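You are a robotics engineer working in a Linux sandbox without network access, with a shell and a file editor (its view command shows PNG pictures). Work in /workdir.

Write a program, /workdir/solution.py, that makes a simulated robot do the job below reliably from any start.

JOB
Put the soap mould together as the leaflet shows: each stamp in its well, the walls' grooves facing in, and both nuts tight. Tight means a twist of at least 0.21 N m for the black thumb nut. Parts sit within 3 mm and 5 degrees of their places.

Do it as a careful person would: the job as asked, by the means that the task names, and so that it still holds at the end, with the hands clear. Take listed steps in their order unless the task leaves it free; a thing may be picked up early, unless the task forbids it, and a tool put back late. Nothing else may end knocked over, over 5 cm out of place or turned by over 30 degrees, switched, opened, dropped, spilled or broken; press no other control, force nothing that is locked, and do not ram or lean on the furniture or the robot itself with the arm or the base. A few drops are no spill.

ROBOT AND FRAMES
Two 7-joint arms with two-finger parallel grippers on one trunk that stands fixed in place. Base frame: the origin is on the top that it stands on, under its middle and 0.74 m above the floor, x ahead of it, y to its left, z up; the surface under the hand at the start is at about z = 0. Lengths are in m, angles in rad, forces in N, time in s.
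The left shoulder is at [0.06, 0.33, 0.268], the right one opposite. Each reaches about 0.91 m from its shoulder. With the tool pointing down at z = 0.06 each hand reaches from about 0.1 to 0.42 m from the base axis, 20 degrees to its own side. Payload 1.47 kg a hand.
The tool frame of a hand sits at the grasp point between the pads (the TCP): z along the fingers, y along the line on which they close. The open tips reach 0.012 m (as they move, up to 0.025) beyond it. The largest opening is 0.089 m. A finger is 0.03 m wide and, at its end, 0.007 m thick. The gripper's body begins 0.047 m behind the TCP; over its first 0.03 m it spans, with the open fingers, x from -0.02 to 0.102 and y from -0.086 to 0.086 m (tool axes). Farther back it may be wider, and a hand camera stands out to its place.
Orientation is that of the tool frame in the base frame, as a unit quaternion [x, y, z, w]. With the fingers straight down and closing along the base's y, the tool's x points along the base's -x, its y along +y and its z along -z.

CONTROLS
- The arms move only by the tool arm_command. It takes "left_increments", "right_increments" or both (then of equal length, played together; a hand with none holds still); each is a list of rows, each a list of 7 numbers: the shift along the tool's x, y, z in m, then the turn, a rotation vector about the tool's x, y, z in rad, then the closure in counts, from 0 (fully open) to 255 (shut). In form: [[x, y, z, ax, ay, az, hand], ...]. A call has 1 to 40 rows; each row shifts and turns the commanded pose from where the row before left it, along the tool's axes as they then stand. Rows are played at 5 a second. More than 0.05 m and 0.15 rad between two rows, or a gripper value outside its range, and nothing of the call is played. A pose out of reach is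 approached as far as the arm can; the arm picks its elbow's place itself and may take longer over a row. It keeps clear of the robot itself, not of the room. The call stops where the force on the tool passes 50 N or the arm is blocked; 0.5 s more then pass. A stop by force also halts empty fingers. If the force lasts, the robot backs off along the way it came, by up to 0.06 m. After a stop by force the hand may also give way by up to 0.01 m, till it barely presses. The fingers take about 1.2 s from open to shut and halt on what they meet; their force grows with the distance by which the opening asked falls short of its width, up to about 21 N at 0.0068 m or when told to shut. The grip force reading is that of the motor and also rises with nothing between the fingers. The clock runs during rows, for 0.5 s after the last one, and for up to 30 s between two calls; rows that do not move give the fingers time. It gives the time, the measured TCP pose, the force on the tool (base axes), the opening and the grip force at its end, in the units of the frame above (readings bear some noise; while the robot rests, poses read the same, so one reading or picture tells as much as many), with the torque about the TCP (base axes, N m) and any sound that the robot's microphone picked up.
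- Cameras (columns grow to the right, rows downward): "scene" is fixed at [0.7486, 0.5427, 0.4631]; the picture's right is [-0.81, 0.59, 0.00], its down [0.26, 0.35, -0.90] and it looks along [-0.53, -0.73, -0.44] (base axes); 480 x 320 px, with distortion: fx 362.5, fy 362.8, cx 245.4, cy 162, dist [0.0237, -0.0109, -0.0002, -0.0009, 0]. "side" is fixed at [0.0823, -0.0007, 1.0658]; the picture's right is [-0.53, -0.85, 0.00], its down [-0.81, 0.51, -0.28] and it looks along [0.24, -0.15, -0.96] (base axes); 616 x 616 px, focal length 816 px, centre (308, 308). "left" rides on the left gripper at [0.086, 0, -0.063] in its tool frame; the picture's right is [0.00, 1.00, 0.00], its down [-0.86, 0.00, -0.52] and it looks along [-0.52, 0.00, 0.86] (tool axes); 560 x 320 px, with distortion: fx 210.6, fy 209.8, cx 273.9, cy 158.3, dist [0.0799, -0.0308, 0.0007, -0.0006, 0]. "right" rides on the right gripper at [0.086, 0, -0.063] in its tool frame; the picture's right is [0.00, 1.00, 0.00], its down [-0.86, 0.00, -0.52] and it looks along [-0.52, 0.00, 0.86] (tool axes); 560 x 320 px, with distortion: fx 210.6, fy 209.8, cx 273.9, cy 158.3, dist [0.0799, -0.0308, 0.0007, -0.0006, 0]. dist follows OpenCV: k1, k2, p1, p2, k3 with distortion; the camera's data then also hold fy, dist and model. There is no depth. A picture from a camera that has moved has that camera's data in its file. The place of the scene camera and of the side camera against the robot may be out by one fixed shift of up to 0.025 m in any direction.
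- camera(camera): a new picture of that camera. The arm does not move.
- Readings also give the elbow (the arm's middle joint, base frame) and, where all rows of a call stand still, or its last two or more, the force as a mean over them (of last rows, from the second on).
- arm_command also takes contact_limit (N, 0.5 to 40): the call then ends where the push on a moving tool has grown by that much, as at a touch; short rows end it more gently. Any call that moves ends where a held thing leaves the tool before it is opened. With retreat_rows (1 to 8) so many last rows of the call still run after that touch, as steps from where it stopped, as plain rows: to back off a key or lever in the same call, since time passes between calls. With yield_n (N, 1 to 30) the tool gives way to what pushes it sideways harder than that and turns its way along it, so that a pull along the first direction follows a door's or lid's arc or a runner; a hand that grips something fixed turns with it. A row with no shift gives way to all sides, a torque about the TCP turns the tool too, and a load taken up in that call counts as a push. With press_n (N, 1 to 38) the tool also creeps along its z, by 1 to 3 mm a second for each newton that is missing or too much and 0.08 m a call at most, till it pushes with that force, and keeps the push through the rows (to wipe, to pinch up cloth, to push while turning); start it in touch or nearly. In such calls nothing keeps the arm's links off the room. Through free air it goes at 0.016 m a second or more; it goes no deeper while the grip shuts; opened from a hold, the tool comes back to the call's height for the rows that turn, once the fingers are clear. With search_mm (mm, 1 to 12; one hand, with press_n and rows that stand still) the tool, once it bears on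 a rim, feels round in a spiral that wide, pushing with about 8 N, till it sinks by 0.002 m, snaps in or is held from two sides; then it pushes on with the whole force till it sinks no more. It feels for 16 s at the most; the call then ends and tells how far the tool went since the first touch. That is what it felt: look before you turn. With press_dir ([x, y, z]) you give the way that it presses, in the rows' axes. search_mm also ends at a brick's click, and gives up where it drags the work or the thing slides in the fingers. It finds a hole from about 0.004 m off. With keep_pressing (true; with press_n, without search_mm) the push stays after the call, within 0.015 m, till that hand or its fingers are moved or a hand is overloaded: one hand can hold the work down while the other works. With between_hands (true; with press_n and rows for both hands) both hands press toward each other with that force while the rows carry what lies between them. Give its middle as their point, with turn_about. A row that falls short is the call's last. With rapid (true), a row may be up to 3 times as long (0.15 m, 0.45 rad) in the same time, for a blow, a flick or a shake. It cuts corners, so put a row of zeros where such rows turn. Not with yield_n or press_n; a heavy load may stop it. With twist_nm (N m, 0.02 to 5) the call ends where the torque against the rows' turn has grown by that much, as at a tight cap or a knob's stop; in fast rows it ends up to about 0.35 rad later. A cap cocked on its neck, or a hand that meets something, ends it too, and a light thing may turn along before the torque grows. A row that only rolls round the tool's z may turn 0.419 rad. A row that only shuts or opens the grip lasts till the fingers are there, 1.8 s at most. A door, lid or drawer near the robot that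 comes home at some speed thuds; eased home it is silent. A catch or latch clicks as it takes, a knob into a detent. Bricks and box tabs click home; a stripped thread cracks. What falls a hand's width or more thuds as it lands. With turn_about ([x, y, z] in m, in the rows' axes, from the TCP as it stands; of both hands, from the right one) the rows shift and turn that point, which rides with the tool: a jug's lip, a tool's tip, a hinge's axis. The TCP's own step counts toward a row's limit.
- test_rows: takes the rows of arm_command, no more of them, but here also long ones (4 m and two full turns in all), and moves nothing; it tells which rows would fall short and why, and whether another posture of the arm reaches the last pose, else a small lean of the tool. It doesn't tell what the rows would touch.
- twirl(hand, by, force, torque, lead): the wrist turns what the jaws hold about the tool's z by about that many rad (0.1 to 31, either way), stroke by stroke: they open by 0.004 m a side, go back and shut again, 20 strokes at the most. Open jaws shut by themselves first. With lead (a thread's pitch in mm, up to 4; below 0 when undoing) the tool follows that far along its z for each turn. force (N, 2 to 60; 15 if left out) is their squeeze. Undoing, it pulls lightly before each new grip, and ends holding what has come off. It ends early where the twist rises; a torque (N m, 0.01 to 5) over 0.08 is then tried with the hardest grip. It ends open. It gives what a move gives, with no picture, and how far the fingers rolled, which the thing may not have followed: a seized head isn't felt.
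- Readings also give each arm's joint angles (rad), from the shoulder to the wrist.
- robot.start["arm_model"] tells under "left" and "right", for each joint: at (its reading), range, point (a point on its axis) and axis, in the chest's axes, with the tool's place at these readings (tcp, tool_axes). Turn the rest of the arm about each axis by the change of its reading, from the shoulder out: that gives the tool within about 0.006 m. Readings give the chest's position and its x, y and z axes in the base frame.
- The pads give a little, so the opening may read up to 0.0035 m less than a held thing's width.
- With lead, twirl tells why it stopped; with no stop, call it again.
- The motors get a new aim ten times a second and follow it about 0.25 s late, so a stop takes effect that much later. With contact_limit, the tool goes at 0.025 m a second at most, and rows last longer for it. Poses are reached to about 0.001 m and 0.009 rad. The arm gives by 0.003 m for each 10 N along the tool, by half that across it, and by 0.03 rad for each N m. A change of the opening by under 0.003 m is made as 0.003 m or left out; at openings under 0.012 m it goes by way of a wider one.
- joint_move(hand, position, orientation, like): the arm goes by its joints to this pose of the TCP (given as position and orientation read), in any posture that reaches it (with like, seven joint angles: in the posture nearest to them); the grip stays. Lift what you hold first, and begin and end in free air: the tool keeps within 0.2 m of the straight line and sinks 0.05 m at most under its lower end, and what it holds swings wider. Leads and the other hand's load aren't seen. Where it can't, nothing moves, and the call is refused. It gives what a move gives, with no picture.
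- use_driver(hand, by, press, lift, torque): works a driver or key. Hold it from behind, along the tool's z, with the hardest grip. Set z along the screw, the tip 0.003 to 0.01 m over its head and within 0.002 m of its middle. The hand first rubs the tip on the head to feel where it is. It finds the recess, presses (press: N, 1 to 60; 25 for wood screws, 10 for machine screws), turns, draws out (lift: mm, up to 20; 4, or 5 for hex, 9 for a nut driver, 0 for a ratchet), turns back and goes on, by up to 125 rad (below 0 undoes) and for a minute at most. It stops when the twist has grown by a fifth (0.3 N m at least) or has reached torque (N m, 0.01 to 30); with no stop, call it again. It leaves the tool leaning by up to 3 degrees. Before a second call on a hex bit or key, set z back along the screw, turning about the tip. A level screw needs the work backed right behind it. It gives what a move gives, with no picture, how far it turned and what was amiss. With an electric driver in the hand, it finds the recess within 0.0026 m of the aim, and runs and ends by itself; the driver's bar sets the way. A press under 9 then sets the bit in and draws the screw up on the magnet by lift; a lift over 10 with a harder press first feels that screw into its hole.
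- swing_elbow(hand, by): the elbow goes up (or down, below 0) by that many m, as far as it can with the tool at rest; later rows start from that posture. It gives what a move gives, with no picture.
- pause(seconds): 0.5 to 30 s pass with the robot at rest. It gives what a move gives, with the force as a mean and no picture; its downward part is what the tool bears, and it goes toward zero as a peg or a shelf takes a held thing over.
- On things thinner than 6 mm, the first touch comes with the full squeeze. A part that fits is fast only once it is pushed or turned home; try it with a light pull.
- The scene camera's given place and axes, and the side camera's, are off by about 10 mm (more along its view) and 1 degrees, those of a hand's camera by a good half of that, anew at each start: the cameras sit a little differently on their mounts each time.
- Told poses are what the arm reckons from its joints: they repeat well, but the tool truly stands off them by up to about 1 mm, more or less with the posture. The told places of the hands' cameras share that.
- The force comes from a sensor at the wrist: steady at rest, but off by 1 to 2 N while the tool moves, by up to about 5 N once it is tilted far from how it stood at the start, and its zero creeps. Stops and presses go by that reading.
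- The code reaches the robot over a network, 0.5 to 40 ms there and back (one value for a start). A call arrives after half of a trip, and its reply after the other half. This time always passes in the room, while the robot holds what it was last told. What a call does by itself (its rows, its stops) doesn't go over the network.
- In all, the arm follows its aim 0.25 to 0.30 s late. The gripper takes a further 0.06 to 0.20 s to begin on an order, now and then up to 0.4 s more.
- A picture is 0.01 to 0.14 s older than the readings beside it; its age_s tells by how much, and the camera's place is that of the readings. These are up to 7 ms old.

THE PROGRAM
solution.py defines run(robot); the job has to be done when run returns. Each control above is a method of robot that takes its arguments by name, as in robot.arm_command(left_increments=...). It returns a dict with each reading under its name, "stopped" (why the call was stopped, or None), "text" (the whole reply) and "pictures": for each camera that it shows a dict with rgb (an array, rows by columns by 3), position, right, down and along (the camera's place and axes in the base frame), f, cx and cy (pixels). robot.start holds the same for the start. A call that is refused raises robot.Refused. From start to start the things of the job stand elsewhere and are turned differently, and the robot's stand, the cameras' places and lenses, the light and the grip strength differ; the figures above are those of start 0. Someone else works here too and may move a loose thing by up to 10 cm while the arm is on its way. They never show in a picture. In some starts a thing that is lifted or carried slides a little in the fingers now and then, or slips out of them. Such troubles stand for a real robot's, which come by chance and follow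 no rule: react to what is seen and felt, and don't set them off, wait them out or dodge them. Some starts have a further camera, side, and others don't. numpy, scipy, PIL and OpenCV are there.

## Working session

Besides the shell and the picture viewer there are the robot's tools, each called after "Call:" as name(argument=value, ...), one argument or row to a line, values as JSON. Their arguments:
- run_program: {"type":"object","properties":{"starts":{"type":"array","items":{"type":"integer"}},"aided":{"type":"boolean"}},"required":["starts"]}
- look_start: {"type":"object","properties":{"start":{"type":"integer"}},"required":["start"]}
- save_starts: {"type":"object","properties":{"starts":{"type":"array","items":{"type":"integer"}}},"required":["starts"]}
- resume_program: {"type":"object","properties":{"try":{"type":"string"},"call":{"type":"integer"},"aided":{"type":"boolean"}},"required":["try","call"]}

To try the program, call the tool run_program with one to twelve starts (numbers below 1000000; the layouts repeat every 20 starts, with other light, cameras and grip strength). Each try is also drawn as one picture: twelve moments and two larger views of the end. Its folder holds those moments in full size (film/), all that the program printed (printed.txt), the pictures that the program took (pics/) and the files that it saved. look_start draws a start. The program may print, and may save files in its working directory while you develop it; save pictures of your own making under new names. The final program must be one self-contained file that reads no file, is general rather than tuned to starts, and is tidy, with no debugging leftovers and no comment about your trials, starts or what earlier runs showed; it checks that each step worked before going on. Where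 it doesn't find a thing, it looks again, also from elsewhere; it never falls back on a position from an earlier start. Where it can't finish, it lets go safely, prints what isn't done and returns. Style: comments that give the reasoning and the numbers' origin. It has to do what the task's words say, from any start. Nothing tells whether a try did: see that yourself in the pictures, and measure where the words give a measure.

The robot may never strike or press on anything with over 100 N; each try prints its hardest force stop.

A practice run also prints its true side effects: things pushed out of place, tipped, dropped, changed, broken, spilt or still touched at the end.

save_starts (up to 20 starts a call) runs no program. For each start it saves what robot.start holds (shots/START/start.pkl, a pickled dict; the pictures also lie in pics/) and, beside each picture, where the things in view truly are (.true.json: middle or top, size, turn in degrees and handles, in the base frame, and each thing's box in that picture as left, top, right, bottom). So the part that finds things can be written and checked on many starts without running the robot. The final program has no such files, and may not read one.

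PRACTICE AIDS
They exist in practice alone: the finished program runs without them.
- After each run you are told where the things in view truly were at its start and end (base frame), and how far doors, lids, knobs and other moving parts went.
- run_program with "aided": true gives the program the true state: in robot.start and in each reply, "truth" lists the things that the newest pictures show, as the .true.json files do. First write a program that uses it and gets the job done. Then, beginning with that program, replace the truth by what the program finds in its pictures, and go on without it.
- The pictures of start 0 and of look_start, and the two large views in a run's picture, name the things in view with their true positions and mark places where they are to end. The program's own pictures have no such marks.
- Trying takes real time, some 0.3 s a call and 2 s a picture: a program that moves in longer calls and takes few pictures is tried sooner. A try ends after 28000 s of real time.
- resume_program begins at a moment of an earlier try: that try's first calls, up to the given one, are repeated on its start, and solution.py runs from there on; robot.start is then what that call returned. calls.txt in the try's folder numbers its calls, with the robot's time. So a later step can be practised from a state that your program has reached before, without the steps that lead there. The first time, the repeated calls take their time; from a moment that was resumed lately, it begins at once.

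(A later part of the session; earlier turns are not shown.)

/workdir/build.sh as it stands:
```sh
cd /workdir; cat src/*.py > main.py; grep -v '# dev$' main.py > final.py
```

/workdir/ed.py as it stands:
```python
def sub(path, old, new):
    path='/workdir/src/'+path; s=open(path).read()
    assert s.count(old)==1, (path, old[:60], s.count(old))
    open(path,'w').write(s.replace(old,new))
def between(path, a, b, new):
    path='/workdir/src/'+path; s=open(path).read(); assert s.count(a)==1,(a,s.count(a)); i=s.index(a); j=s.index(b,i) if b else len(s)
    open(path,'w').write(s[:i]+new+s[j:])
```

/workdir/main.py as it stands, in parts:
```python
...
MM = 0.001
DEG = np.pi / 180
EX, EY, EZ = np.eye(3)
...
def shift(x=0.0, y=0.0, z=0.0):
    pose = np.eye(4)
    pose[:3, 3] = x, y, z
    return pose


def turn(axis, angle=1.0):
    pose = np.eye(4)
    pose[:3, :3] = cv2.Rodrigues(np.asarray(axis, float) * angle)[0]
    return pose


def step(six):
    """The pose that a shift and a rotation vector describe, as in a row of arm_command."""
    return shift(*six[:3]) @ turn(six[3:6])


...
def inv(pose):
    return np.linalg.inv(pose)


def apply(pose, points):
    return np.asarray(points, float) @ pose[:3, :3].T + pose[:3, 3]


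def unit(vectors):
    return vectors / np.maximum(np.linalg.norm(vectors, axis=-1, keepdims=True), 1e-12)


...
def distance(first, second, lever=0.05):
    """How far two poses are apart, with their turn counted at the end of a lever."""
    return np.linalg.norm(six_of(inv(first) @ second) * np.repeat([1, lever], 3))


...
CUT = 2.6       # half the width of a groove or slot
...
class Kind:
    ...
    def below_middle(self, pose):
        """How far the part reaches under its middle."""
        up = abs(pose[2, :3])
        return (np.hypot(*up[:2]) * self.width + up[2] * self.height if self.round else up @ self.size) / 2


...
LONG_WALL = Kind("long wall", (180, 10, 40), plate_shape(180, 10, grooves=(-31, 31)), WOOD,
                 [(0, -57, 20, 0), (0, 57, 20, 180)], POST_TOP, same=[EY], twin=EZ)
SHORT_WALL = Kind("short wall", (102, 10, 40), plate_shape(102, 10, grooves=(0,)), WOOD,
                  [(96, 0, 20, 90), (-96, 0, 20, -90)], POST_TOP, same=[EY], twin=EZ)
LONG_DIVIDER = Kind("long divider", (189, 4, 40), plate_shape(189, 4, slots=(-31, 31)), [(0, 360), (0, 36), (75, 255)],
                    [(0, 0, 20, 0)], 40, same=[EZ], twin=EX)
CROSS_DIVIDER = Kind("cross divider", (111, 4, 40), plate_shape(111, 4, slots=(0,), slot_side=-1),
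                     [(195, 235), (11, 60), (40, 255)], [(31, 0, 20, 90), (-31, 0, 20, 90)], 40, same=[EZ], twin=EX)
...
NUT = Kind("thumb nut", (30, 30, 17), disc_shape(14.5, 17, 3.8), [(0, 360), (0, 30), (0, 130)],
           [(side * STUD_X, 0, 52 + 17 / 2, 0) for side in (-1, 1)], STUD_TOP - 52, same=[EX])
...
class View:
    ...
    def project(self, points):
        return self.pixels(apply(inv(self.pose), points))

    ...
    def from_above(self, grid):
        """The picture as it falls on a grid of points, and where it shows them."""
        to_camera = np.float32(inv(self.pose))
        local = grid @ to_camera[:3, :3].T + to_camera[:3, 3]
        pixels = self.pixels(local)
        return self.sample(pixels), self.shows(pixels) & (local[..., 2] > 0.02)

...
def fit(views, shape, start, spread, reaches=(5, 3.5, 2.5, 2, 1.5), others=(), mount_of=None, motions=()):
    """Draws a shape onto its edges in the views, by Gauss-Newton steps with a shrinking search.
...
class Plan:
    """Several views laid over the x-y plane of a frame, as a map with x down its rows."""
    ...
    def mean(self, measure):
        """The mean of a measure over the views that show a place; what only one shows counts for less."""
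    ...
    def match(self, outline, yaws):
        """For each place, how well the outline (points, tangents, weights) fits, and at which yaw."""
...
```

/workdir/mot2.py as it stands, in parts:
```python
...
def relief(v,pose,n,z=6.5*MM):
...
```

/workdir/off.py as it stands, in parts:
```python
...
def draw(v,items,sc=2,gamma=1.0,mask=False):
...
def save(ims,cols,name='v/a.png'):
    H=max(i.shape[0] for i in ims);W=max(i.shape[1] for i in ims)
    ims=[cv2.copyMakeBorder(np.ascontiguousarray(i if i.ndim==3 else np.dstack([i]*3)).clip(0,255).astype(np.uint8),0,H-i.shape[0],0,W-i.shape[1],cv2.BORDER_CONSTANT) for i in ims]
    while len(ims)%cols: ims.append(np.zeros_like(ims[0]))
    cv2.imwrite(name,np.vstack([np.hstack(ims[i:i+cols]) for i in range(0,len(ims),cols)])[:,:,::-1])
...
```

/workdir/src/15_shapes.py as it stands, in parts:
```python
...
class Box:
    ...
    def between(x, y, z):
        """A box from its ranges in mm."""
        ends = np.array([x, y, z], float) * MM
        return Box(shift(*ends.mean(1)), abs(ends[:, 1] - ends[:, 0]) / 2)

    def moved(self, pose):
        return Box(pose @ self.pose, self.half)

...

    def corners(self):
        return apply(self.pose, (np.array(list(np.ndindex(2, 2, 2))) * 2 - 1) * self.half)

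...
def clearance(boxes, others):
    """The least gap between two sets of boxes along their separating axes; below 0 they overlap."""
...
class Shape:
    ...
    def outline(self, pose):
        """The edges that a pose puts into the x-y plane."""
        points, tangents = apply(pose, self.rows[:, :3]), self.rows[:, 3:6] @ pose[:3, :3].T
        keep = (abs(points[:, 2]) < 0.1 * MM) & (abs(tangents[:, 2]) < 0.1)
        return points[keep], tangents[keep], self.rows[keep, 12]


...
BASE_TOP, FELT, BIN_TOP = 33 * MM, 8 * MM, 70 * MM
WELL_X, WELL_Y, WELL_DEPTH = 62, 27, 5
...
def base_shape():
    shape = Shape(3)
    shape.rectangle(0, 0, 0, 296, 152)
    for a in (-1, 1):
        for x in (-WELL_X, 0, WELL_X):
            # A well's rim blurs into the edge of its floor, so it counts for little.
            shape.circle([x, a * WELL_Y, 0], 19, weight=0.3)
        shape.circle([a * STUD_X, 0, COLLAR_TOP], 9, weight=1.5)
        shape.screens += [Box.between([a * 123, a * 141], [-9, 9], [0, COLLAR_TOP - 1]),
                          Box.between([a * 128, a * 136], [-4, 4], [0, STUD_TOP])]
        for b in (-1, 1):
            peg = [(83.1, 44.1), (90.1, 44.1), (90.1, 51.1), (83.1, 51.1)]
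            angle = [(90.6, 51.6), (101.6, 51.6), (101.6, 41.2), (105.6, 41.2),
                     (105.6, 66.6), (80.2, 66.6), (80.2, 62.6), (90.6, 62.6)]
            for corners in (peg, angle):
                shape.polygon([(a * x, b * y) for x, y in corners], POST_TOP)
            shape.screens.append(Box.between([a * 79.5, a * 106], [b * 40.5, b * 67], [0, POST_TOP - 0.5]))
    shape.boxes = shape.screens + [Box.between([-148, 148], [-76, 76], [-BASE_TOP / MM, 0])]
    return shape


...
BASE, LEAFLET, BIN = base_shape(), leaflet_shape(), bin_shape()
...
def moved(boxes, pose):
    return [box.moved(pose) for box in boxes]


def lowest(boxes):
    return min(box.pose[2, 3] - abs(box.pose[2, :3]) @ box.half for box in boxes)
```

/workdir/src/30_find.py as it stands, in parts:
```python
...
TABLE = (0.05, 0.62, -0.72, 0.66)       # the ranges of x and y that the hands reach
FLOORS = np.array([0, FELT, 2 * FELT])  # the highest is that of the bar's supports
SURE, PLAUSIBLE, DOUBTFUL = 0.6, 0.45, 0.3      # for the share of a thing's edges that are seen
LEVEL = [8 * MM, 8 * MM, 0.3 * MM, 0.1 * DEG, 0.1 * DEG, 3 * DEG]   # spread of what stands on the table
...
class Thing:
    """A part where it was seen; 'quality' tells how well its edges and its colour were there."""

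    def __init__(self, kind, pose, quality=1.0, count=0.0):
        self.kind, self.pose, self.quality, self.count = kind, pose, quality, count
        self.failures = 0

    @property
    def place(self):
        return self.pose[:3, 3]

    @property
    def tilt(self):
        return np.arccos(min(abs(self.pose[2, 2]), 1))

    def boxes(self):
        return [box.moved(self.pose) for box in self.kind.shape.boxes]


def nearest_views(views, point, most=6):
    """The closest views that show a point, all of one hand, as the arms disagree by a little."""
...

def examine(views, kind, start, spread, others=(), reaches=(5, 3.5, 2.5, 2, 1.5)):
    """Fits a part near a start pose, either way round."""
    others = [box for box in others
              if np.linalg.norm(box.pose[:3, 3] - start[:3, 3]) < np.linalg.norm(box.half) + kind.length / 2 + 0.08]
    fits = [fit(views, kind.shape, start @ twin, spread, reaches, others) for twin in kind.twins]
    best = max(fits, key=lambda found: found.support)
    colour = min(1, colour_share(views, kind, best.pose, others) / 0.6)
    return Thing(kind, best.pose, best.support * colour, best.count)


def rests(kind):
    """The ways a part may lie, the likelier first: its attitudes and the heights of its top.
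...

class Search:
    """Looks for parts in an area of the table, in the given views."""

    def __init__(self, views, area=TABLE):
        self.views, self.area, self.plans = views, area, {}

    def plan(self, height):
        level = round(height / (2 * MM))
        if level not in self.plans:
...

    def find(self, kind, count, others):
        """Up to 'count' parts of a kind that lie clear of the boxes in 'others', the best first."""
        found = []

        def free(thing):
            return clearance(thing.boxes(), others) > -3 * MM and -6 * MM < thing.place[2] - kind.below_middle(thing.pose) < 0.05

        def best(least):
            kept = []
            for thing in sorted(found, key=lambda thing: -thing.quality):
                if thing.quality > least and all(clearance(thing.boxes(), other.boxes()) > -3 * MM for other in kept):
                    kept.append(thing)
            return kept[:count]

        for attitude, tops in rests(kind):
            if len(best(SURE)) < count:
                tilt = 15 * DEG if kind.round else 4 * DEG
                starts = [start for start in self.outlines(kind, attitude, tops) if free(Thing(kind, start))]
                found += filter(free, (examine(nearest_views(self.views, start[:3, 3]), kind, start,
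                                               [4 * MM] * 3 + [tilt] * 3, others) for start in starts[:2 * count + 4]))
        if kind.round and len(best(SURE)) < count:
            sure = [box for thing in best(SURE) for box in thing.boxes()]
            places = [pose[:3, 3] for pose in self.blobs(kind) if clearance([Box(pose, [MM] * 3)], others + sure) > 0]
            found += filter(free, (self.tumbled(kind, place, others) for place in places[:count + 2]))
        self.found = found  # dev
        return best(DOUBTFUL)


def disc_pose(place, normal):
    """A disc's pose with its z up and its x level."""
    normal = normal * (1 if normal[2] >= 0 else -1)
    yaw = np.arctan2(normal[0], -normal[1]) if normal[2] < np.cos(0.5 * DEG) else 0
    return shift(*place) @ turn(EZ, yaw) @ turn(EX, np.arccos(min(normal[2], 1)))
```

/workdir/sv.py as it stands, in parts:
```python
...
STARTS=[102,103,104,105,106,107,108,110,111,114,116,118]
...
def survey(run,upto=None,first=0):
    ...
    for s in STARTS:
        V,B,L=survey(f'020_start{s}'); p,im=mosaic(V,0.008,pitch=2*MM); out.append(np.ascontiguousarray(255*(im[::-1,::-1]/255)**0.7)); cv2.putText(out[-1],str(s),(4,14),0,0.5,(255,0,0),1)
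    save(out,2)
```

```bash
cd /workdir && export OMP_NUM_THREADS=1 OPENBLAS_NUM_THREADS=1 && python - <<'EOF'
from ed import *
# ---- shapes
sub('15_shapes.py','''    shape.boxes = shape.screens + [Box.between([-148, 148], [-76, 76], [-BASE_TOP / MM, 0])]
''','''    # The slab comes twice: up to the wells' floors, and up to its top.
    shape.boxes = shape.screens + [Box.between([-148, 148], [-76, 76], [-BASE_TOP / MM, top]) for top in (-WELL_DEPTH, 0)]
''')
sub('15_shapes.py','''    def corners(self):''','''    @property
    def top(self):
        return self.pose[2, 3] + abs(self.pose[2, :3]) @ self.half

    def corners(self):''')
sub('15_shapes.py','''    return min(box.pose[2, 3] - abs(box.pose[2, :3]) @ box.half for box in boxes)

CUT''','''    return min(2 * box.pose[2, 3] - box.top for box in boxes)
''') if False else None
sub('15_shapes.py','''    return min(box.pose[2, 3] - abs(box.pose[2, :3]) @ box.half for box in boxes)
''','''    return min(2 * box.pose[2, 3] - box.top for box in boxes)

''')
# ---- find
sub('30_find.py','''FLOORS = np.array([0, FELT, 2 * FELT])  # the highest is that of the bar's supports
''','')
sub('30_find.py','''    def boxes(self):
        return [box.moved(self.pose) for box in self.kind.shape.boxes]
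''','''    @property
    def underside(self):
        return self.place[2] - self.kind.below_middle(self.pose)

    def boxes(self):
        return moved(self.kind.shape.boxes, self.pose)
''')
sub('30_find.py','''def examine(views, kind, start, spread, others=(), reaches=(5, 3.5, 2.5, 2, 1.5)):''','''def relief(views, stamp):
    """How deep the fine dark lines on a stamp's upper face are, as a share of its brightness."""
    x, y = np.meshgrid(*[np.arange(-14, 14.1, 0.5) * MM] * 2)
    pose = disc_pose(stamp.place, stamp.pose[:3, 2])
    grid, inner = np.float32(apply(pose, np.stack([x, y, 0 * x + 6.5 * MM], -1))), np.hypot(x, y) < 12 * MM
    depths = []
    for view in views:
        image, seen = view.from_above(grid)
        if seen.all() and unit(view.pose[:3, 3] - stamp.place) @ pose[:3, 2] > 0.5:
            # Petals are outlined by lines under 4 mm wide; the edges of shadows leave no trace in this.
            lines = cv2.morphologyEx(cv2.GaussianBlur(np.log(image.mean(-1) + 5), (0, 0), 1.2), cv2.MORPH_BLACKHAT,
                                     cv2.getStructuringElement(cv2.MORPH_ELLIPSE, (9, 9)))
            depths.append(np.percentile(lines[inner], 92))
    dev("  relief", np.array(depths) * 100)  # dev
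    return np.median(depths) if depths else np.inf


def examine(views, kind, start, spread, others=(), reaches=(5, 3.5, 2.5, 2, 1.5), motions=()):''')
sub('30_find.py','''fits = [fit(views, kind.shape, start @ twin, spread, reaches, others) for twin in kind.twins]''',
 '''fits = [fit(views, kind.shape, start @ twin, spread, reaches, others, motions=motions) for twin in kind.twins]''')
between('30_find.py','class Search:','def disc_pose','''def mean_at(volume, offsets):
    """For each cell, the mean of the cells at these offsets from it."""
    total = np.zeros_like(volume)
    for offset in np.int32(offsets.round()):
        here, there = (tuple(slice(max(way * cells, 0), count + min(way * cells, 0))
                             for cells, count in zip(offset, volume.shape)) for way in (-1, 1))
        total[here] += volume[there]
    return total / len(offsets)


class Search:
    """Looks for parts in an area of the table, in the given views. A thorough search allows for
    parts that have fallen, and may lie at any slant on the mould or on each other."""

    def __init__(self, views, area=TABLE, thorough=False):
        self.views, self.area, self.thorough, self.plans = views, area, thorough, {}

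    def plan(self, height):
        level = round(height / (2 * MM))
        if level not in self.plans:
            self.plans[level] = Plan(self.views, shift(z=level * 2 * MM), self.area, 1.5 * MM)
        return self.plans[level]

    def colours(self, kind, plan, radius):
        return cv2.GaussianBlur(plan.mean(kind.coloured), (0, 0), radius / plan.pitch)

    def outlines(self, kind, attitude, tops):
        down = shift(z=-kind.below_middle(attitude)) @ attitude
        yaws = [0] if kind.round else np.arange(0, np.pi, 6 * MM / kind.length)
        starts = []
        for top in tops:
            plan = self.plan(top)
            score, yaw = plan.match(kind.shape.outline(down), yaws)
            colour = np.minimum(1, 2 * self.colours(kind, plan, 6 * MM if kind.round else 1.5 * MM))
            starts += [(score, shift(z=top - pose[2, 3]) @ pose @ down)
                       for score, pose in plan.peaks(score * colour, yaw, 0.2, 8)]
        return [pose for _, pose in sorted(starts, key=lambda start: -start[0])]

    def blobs(self, kind):
        """Places where a disc's colour stands out, the clearest first. Felt has the nut's colour but is less dark."""
        peaks = []
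        for height in (0.016, 0.044, 0.06, 0.086) if self.thorough else (0.016,):
            plan = self.plan(height)
            score = self.colours(kind, plan, 6 * MM)
            if kind is NUT:
                bright = plan.mean(lambda image: np.log(image.max(-1) + 10))
                inner, outer = (cv2.GaussianBlur(bright, (0, 0), radius / plan.pitch) for radius in (6 * MM, 18 * MM))
                score = score * (outer - inner) * (plan.count > 1)
            else:
                score = score - self.colours(kind, plan, 18 * MM)
            peaks += plan.peaks(score, 0 * score, 0.08, 8)
        return [pose for _, pose in sorted(peaks, key=lambda peak: -peak[0])]

    def tumbled(self, kind, place, others):
        """The best fit of a disc at any tilt."""
        views = nearest_views(self.views, place, 4)
        starts = [shift(*place) @ turn(EZ, yaw * DEG) @ turn(EX, tilt * DEG)
                  for tilt, turns in ((0, 1), (25, 8), (55, 8), (90, 4)) for yaw in 45 * np.arange(turns)]
        spread = [6 * MM] * 3 + [15 * DEG] * 3
        fits = sorted((fit(views, kind.shape, start, spread, (5, 3.5, 2.5)) for start in starts),
                      key=lambda found: -found.support)
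        return max((examine(nearest_views(self.views, place), kind, found.pose, spread, others, (3, 2, 1.5))
                    for found in fits[:3]), key=lambda thing: thing.quality)

    def strewn(self, kind, others):
        """Poses at any slant in which a long part's upper three long edges would explain edges in the views."""
        cell = np.array([4, 3, 3]) * MM
        plans = [Plan(self.views, shift(z=z), self.area, cell[1]) for z in np.arange(0, 0.115, cell[0])]
        stack = np.array([plan.edges for plan in plans], np.complex64)
        cells = np.moveaxis(np.indices(stack.shape), 0, -1) * cell + [0, self.area[0], self.area[2]]
        places = np.float32(cells[..., [1, 2, 0]])
        for box in others:
            stack[(abs(apply(inv(box.pose), places)) < box.half + 2 * MM).all(-1)] = 0
        axis = np.linspace(-0.42, 0.42, 13)[:, None] * kind.length * EX
        section = np.array([(0, a, b) for a in (-0.5, 0.5) for b in (-0.5, 0.5)]) * kind.size
        starts = []
        for yaw in np.arange(0, np.pi, 9 * MM / kind.length):
            along = (-stack * np.complex64(np.exp(-2j * yaw))).real
            for slope in np.arange(-36, 37, 4) * DEG:
                attitudes = [turn(EZ, yaw) @ turn(EY, slope) @ turn(EX, roll) for roll in np.arange(0, 180, 15) * DEG]
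                lines = mean_at(along, apply(attitudes[0], axis)[:, [2, 0, 1]] / cell)
                # Most directions have no long edge at all.
                for attitude in attitudes if lines.max() > 0.3 else ():
                    corners = apply(attitude, section)
                    score = mean_at(lines, corners[corners[:, 2].argsort()[1:]][:, [2, 0, 1]] / cell)
                    best = np.unravel_index(score.argmax(), score.shape)
                    starts.append((score[best], shift(*places[best]) @ attitude))
        kept = []
        for _, pose in sorted(starts, key=lambda start: -start[0]):
            if len(kept) < 60 and all(distance(pose, other, 0.04) > 0.014 for other in kept):
                kept.append(pose)
        return kept

    def slanted(self, kind, starts, others):
        """The best fits of a long part from rough poses, which are least sure along its length."""
        spread = [8 * MM, 4 * MM, 4 * MM, 10 * DEG, 3 * DEG, 3 * DEG]
        rough = [examine(nearest_views(self.views, start[:3, 3], 4), kind, start, spread, others, (5, 3.5, 2.5))
                 for start in starts]
        return [examine(nearest_views(self.views, thing.place), kind, thing.pose @ shift(along * MM), spread, others)
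                for thing in sorted(rough, key=lambda thing: -thing.quality)[:6] for along in range(-14, 15, 7)]

    def find(self, kind, count, others, hints=()):
        """Up to 'count' parts of a kind that lie clear of the boxes in 'others', the best first.
        'hints' are poses to try besides."""
        found = []

        def free(thing):
            return clearance(thing.boxes(), others) > -3 * MM and -6 * MM < thing.underside < (0.1 if self.thorough else 0.03)

        def best(least):
            kept = []
            for thing in sorted(found, key=lambda thing: -thing.quality):
                if thing.quality > least and all(clearance(thing.boxes(), other.boxes()) > -3 * MM for other in kept):
                    kept.append(thing)
            return kept[:count]

        for attitude, tops in rests(kind):
            if len(best(SURE)) < count:
                tilt = 15 * DEG if kind.round else 4 * DEG
                starts = [start for start in self.outlines(kind, attitude, tops) if free(Thing(kind, start))]
                found += filter(free, (examine(nearest_views(self.views, start[:3, 3]), kind, start,
                                               [4 * MM] * 3 + [tilt] * 3, others) for start in starts[:2 * count + 4]))
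        if len(best(SURE + 0.1 * self.thorough)) < count:
            if kind.round:
                sure = [box for thing in best(SURE) for box in thing.boxes()]
                places = [pose[:3, 3] for pose in self.blobs(kind) if clearance([Box(pose, [MM] * 3)], others + sure) > 0]
                found += filter(free, (self.tumbled(kind, place, others) for place in places[:count + 2 + 6 * self.thorough]))
            elif self.thorough:
                found += filter(free, self.slanted(kind, self.strewn(kind, others), others))
        self.found = found  # dev
        return best(DOUBTFUL)


''')
EOF
sh build.sh
cat > syn.py <<'EOF'
# paints a plate into real pictures of the mould and looks for it
from sv import *
import sys
rng=np.random.default_rng(int(sys.argv[1]))
def paint(v,kind,pose,rgb):
    im=cv2.resize(v.raw,None,fx=3,fy=3); b=kind.shape.boxes[0].moved(pose); eye=v.pose[:3,3]
    for ax in range(3):
        for sg in (-1,1):
            n=b.pose[:3,ax]*sg; o=[k for k in range(3) if k!=ax]; c=np.zeros((4,3)); c[:,ax]=sg; c[:,o[0]]=[-1,1,1,-1]; c[:,o[1]]=[-1,-1,1,1]
            w=apply(b.pose,c*b.half)
            if n@(eye-w.mean(0))>0:
                w=np.concatenate([w[i]+(w[(i+1)%4]-w[i])*np.linspace(0,1,10)[:,None] for i in range(4)])
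                cv2.fillPoly(im,[np.int32((v.project(w)+0.5)*3)],[float(x) for x in np.array(rgb)*(0.55+0.45*max(0,n@unit(np.array([.3,.3,1]))))])
    v.raw=cv2.GaussianBlur(cv2.resize(im,None,fx=1/3,fy=1/3,interpolation=cv2.INTER_AREA),(0,0),0.5); v.rgb=cv2.GaussianBlur(np.float32(v.raw),(0,0),0.6)
ims=[]
for s in rng.choice(STARTS,3):
    V,B,L=survey(f'020_start{s}'); V=[v for v in V[-10:] if v.hand.name=='left'][:4]; base=B['left']
    kind,rgb=[(LONG_WALL,(215,175,125)),(SHORT_WALL,(215,175,125)),(LONG_DIVIDER,(220,215,210)),(CROSS_DIVIDER,(90,115,160))][rng.integers(4)]
    others=moved(BASE.boxes[:-1],base)
    while 1:
        p=base@shift(*rng.uniform(-1,1,2)*[.1,.1],rng.uniform(0,.05))@turn(EZ,rng.uniform(0,6.3))@turn(EY,rng.uniform(-.4,.4))@turn(EX,rng.uniform(0,3.2))
        if 0<clearance(moved(kind.shape.boxes,p),moved(BASE.boxes,base))<0.002 and lowest(moved(kind.shape.boxes,p))>0: break
    for v in V: paint(v,kind,p,rgb)
    half=0.14+kind.length/2; S=Search(V,np.repeat(base[:2,3],2)+[-half,half,-half,half],True); t=time.time()
    st=S.strewn(kind,others); t1=time.time()-t
    err=lambda q:min(distance(p@turn(a,k),q) for a,k in ((EX,0),(EX,np.pi),(EY,np.pi),(EZ,np.pi)))*1000
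    f=sorted(S.slanted(kind,st,others),key=lambda t:-t.quality)
    print(s,kind.name,dev.fmt(p),'rank',np.argmin([err(q) for q in st]),round(min(err(q) for q in st),1),[(round(x.quality,2),round(err(x.pose),1)) for x in f[:12:3]],round(t1),round(time.time()-t),flush=True)
    ims.append(draw(V[1],[(kind.shape,f[0].pose)],1))
save(ims,3,f'v/s{sys.argv[1]}.png')
EOF
(python syn.py 1 & python syn.py 2; wait) | sed 's/np.float64//g'
```

```text
116 short wall <305.8 -110.7 55.3|r100.3 p14.9 y-69.2> rank 0 4.3 [((0.92), (0.3)), ((0.92), (0.3)), ((0.64), (5.2)), ((0.62), (5.3))] 9 13
107 cross divider <345.9 -187.5 48.8|r11.3 p15.0 y-160.3> rank 2 10.4 [((0.6), (7.6)), ((0.51), (14.4)), ((0.47), (18.2)), ((0.44), (17.3))] 10 14
108 short wall <407.2 82.4 81.1|r130.4 p-10.1 y141.4> rank 13 7.4 [((0.83), (0.1)), ((0.57), (128.5)), ((0.53), (161.6)), ((0.52), (125.4))] 9 12
105 long divider <353.7 -45.0 78.7|r20.5 p17.5 y176.1> rank 2 9.8 [((0.87), (0.1)), ((0.7), (17.4)), ((0.68), (159.3)), ((0.67), (159.5))] 24 27
103 cross divider <234.8 78.4 40.5|r90.3 p5.6 y-78.2> rank 0 2.4 [((0.78), (0.8)), ((0.78), (0.8)), ((0.78), (0.9)), ((0.55), (6.9))] 10 14
114 long wall <366.2 -144.2 69.0|r65.7 p-0.8 y-133.4> rank 0 7.3 [((0.8), (0.4)), ((0.8), (0.4)), ((0.67), (4.8)), ((0.66), (4.5))] 23 28
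```

```bash
cd /workdir && export OMP_NUM_THREADS=1 OPENBLAS_NUM_THREADS=1 && python - <<'EOF'
from ed import *
between('30_find.py','    def slanted(','    def find(','''    def slanted(self, kind, starts, others):
        """The best fits of a long part from rough poses. Its parallel edges let a fit catch on the
        wrong ones, so the better fits are nudged in every way until they get no better."""
        spread = [8 * MM, 4 * MM, 4 * MM, 10 * DEG, 3 * DEG, 3 * DEG]
        nudges = [step(size * way) for way in np.diag([7 * MM, 4 * MM, 4 * MM, 15 * DEG, 3 * DEG, 3 * DEG])
                  for size in (-2, -1, 1, 2)]

        def tried(starts):
            return sorted((examine(nearest_views(self.views, start[:3, 3], 4), kind, start, spread, others, (5, 3.5, 2.5, 1.5))
                           for start in starts), key=lambda thing: -thing.quality)

        for thing in tried(starts)[:5]:
            for _ in range(4):
                better = tried(thing.pose @ nudge for nudge in nudges)[0]
                if better.quality < thing.quality + 0.02:
                    break
                thing = better
            yield thing

''')
sub('30_find.py','''    def find(self, kind, count, others, hints=()):
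        """Up to 'count' parts of a kind that lie clear of the boxes in 'others', the best first.
        'hints' are poses to try besides."""''','''    def find(self, kind, count, others):
        """Up to 'count' parts of a kind that lie clear of the boxes in 'others', the best first."""''')
between('30_find.py','        if len(best(SURE + 0.1','        self.found = found','''        if kind.round and (self.thorough or len(best(SURE)) < count):
            sure = [box for thing in best(SURE) for box in thing.boxes()]
            places = [pose[:3, 3] for pose in self.blobs(kind) if clearance([Box(pose, [MM] * 3)], others + sure) > 0]
            found += filter(free, (self.tumbled(kind, place, others) for place in places[:count + 2 + 6 * self.thorough]))
        elif self.thorough:
            found += filter(free, self.slanted(kind, self.strewn(kind, others), others))
''')
EOF
sh build.sh; sed -i 's/for x in f\[:12:3\]/for x in f/; s/rng.choice(STARTS,3)/rng.choice(STARTS,6)/' syn.py
(python syn.py 1 & python syn.py 2; wait) | sed 's/np.float64//g'
```

```text
116 short wall <324.7 -149.2 60.4|r0.6 p-18.1 y104.8> rank 2 3.0 [((0.83), (0.1)), ((0.63), (138.7)), ((0.61), (124.9)), ((0.54), (129.7)), ((0.54), (133.6))] 10 19
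107 cross divider <288.6 -112.0 62.3|r66.9 p10.4 y135.1> rank 1 9.8 [((0.71), (0.7)), ((0.71), (0.7)), ((0.71), (0.7)), ((0.7), (0.7)), ((0.7), (0.7))] 11 21
108 cross divider <405.2 60.7 43.1|r66.0 p11.8 y-95.2> rank 0 6.3 [((0.82), (0.2)), ((0.82), (0.2)), ((0.82), (0.2)), ((0.82), (0.2)), ((0.37), (40.2))] 11 25
105 long wall <257.3 37.3 77.6|r28.2 p-15.1 y-104.7> rank 1 14.8 [((0.83), (0.4)), ((0.47), (251.9)), ((0.47), (250.6)), ((0.38), (184.8)), ((0.38), (249.4))] 25 41
114 cross divider <431.1 -173.9 67.3|r3.6 p-5.2 y-125.0> rank 0 7.7 [((0.86), (0.1)), ((0.86), (0.1)), ((0.86), (0.2)), ((0.68), (10.8)), ((0.65), (10.1))] 12 29
103 long divider <223.3 4.0 47.5|r135.3 p-14.6 y22.4> rank 0 8.2 [((0.68), (0.4)), ((0.68), (0.4)), ((0.66), (153.8)), ((0.65), (291.1)), ((0.64), (291.6))] 27 47
118 long divider <226.6 -16.4 69.8|r24.5 p-21.1 y33.1> rank 42 10.1 [((0.83), (0.2)), ((0.82), (0.2)), ((0.61), (253.2)), ((0.61), (255.4)), ((0.6), (254.1))] 27 44
105 short wall <398.3 -65.7 55.7|r85.8 p8.8 y11.9> rank 1 10.3 [((0.81), (0.4)), ((0.81), (0.4)), ((0.81), (0.4)), ((0.8), (0.4)), ((0.8), (0.3))] 10 21
106 cross divider <459.0 -31.1 60.5|r170.4 p-6.0 y34.6> rank 0 7.4 [((0.88), (0.2)), ((0.88), (0.2)), ((0.88), (0.1)), ((0.88), (0.1)), ((0.5), (34.1))] 10 24
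102 long wall <299.4 -16.8 49.7|r59.5 p-0.9 y157.9> rank 1 5.5 [((0.85), (0.5)), ((0.85), (0.4)), ((0.84), (0.4)), ((0.7), (298.7)), ((0.59), (310.4))] 23 38
114 short wall <246.4 -172.2 56.6|r159.3 p-2.2 y144.6> rank 10 9.3 [((0.76), (0.5)), ((0.58), (279.0)), ((0.49), (278.4)), ((0.47), (275.5)), ((0.43), (275.5))] 9 17
103 cross divider <346.3 94.1 59.4|r58.4 p-13.1 y109.6> rank 1 3.7 [((0.75), (0.7)), ((0.75), (0.7)), ((0.0), (162.0)), ((0.0), (191.0)), ((0.0), (182.8))] 10 18
```

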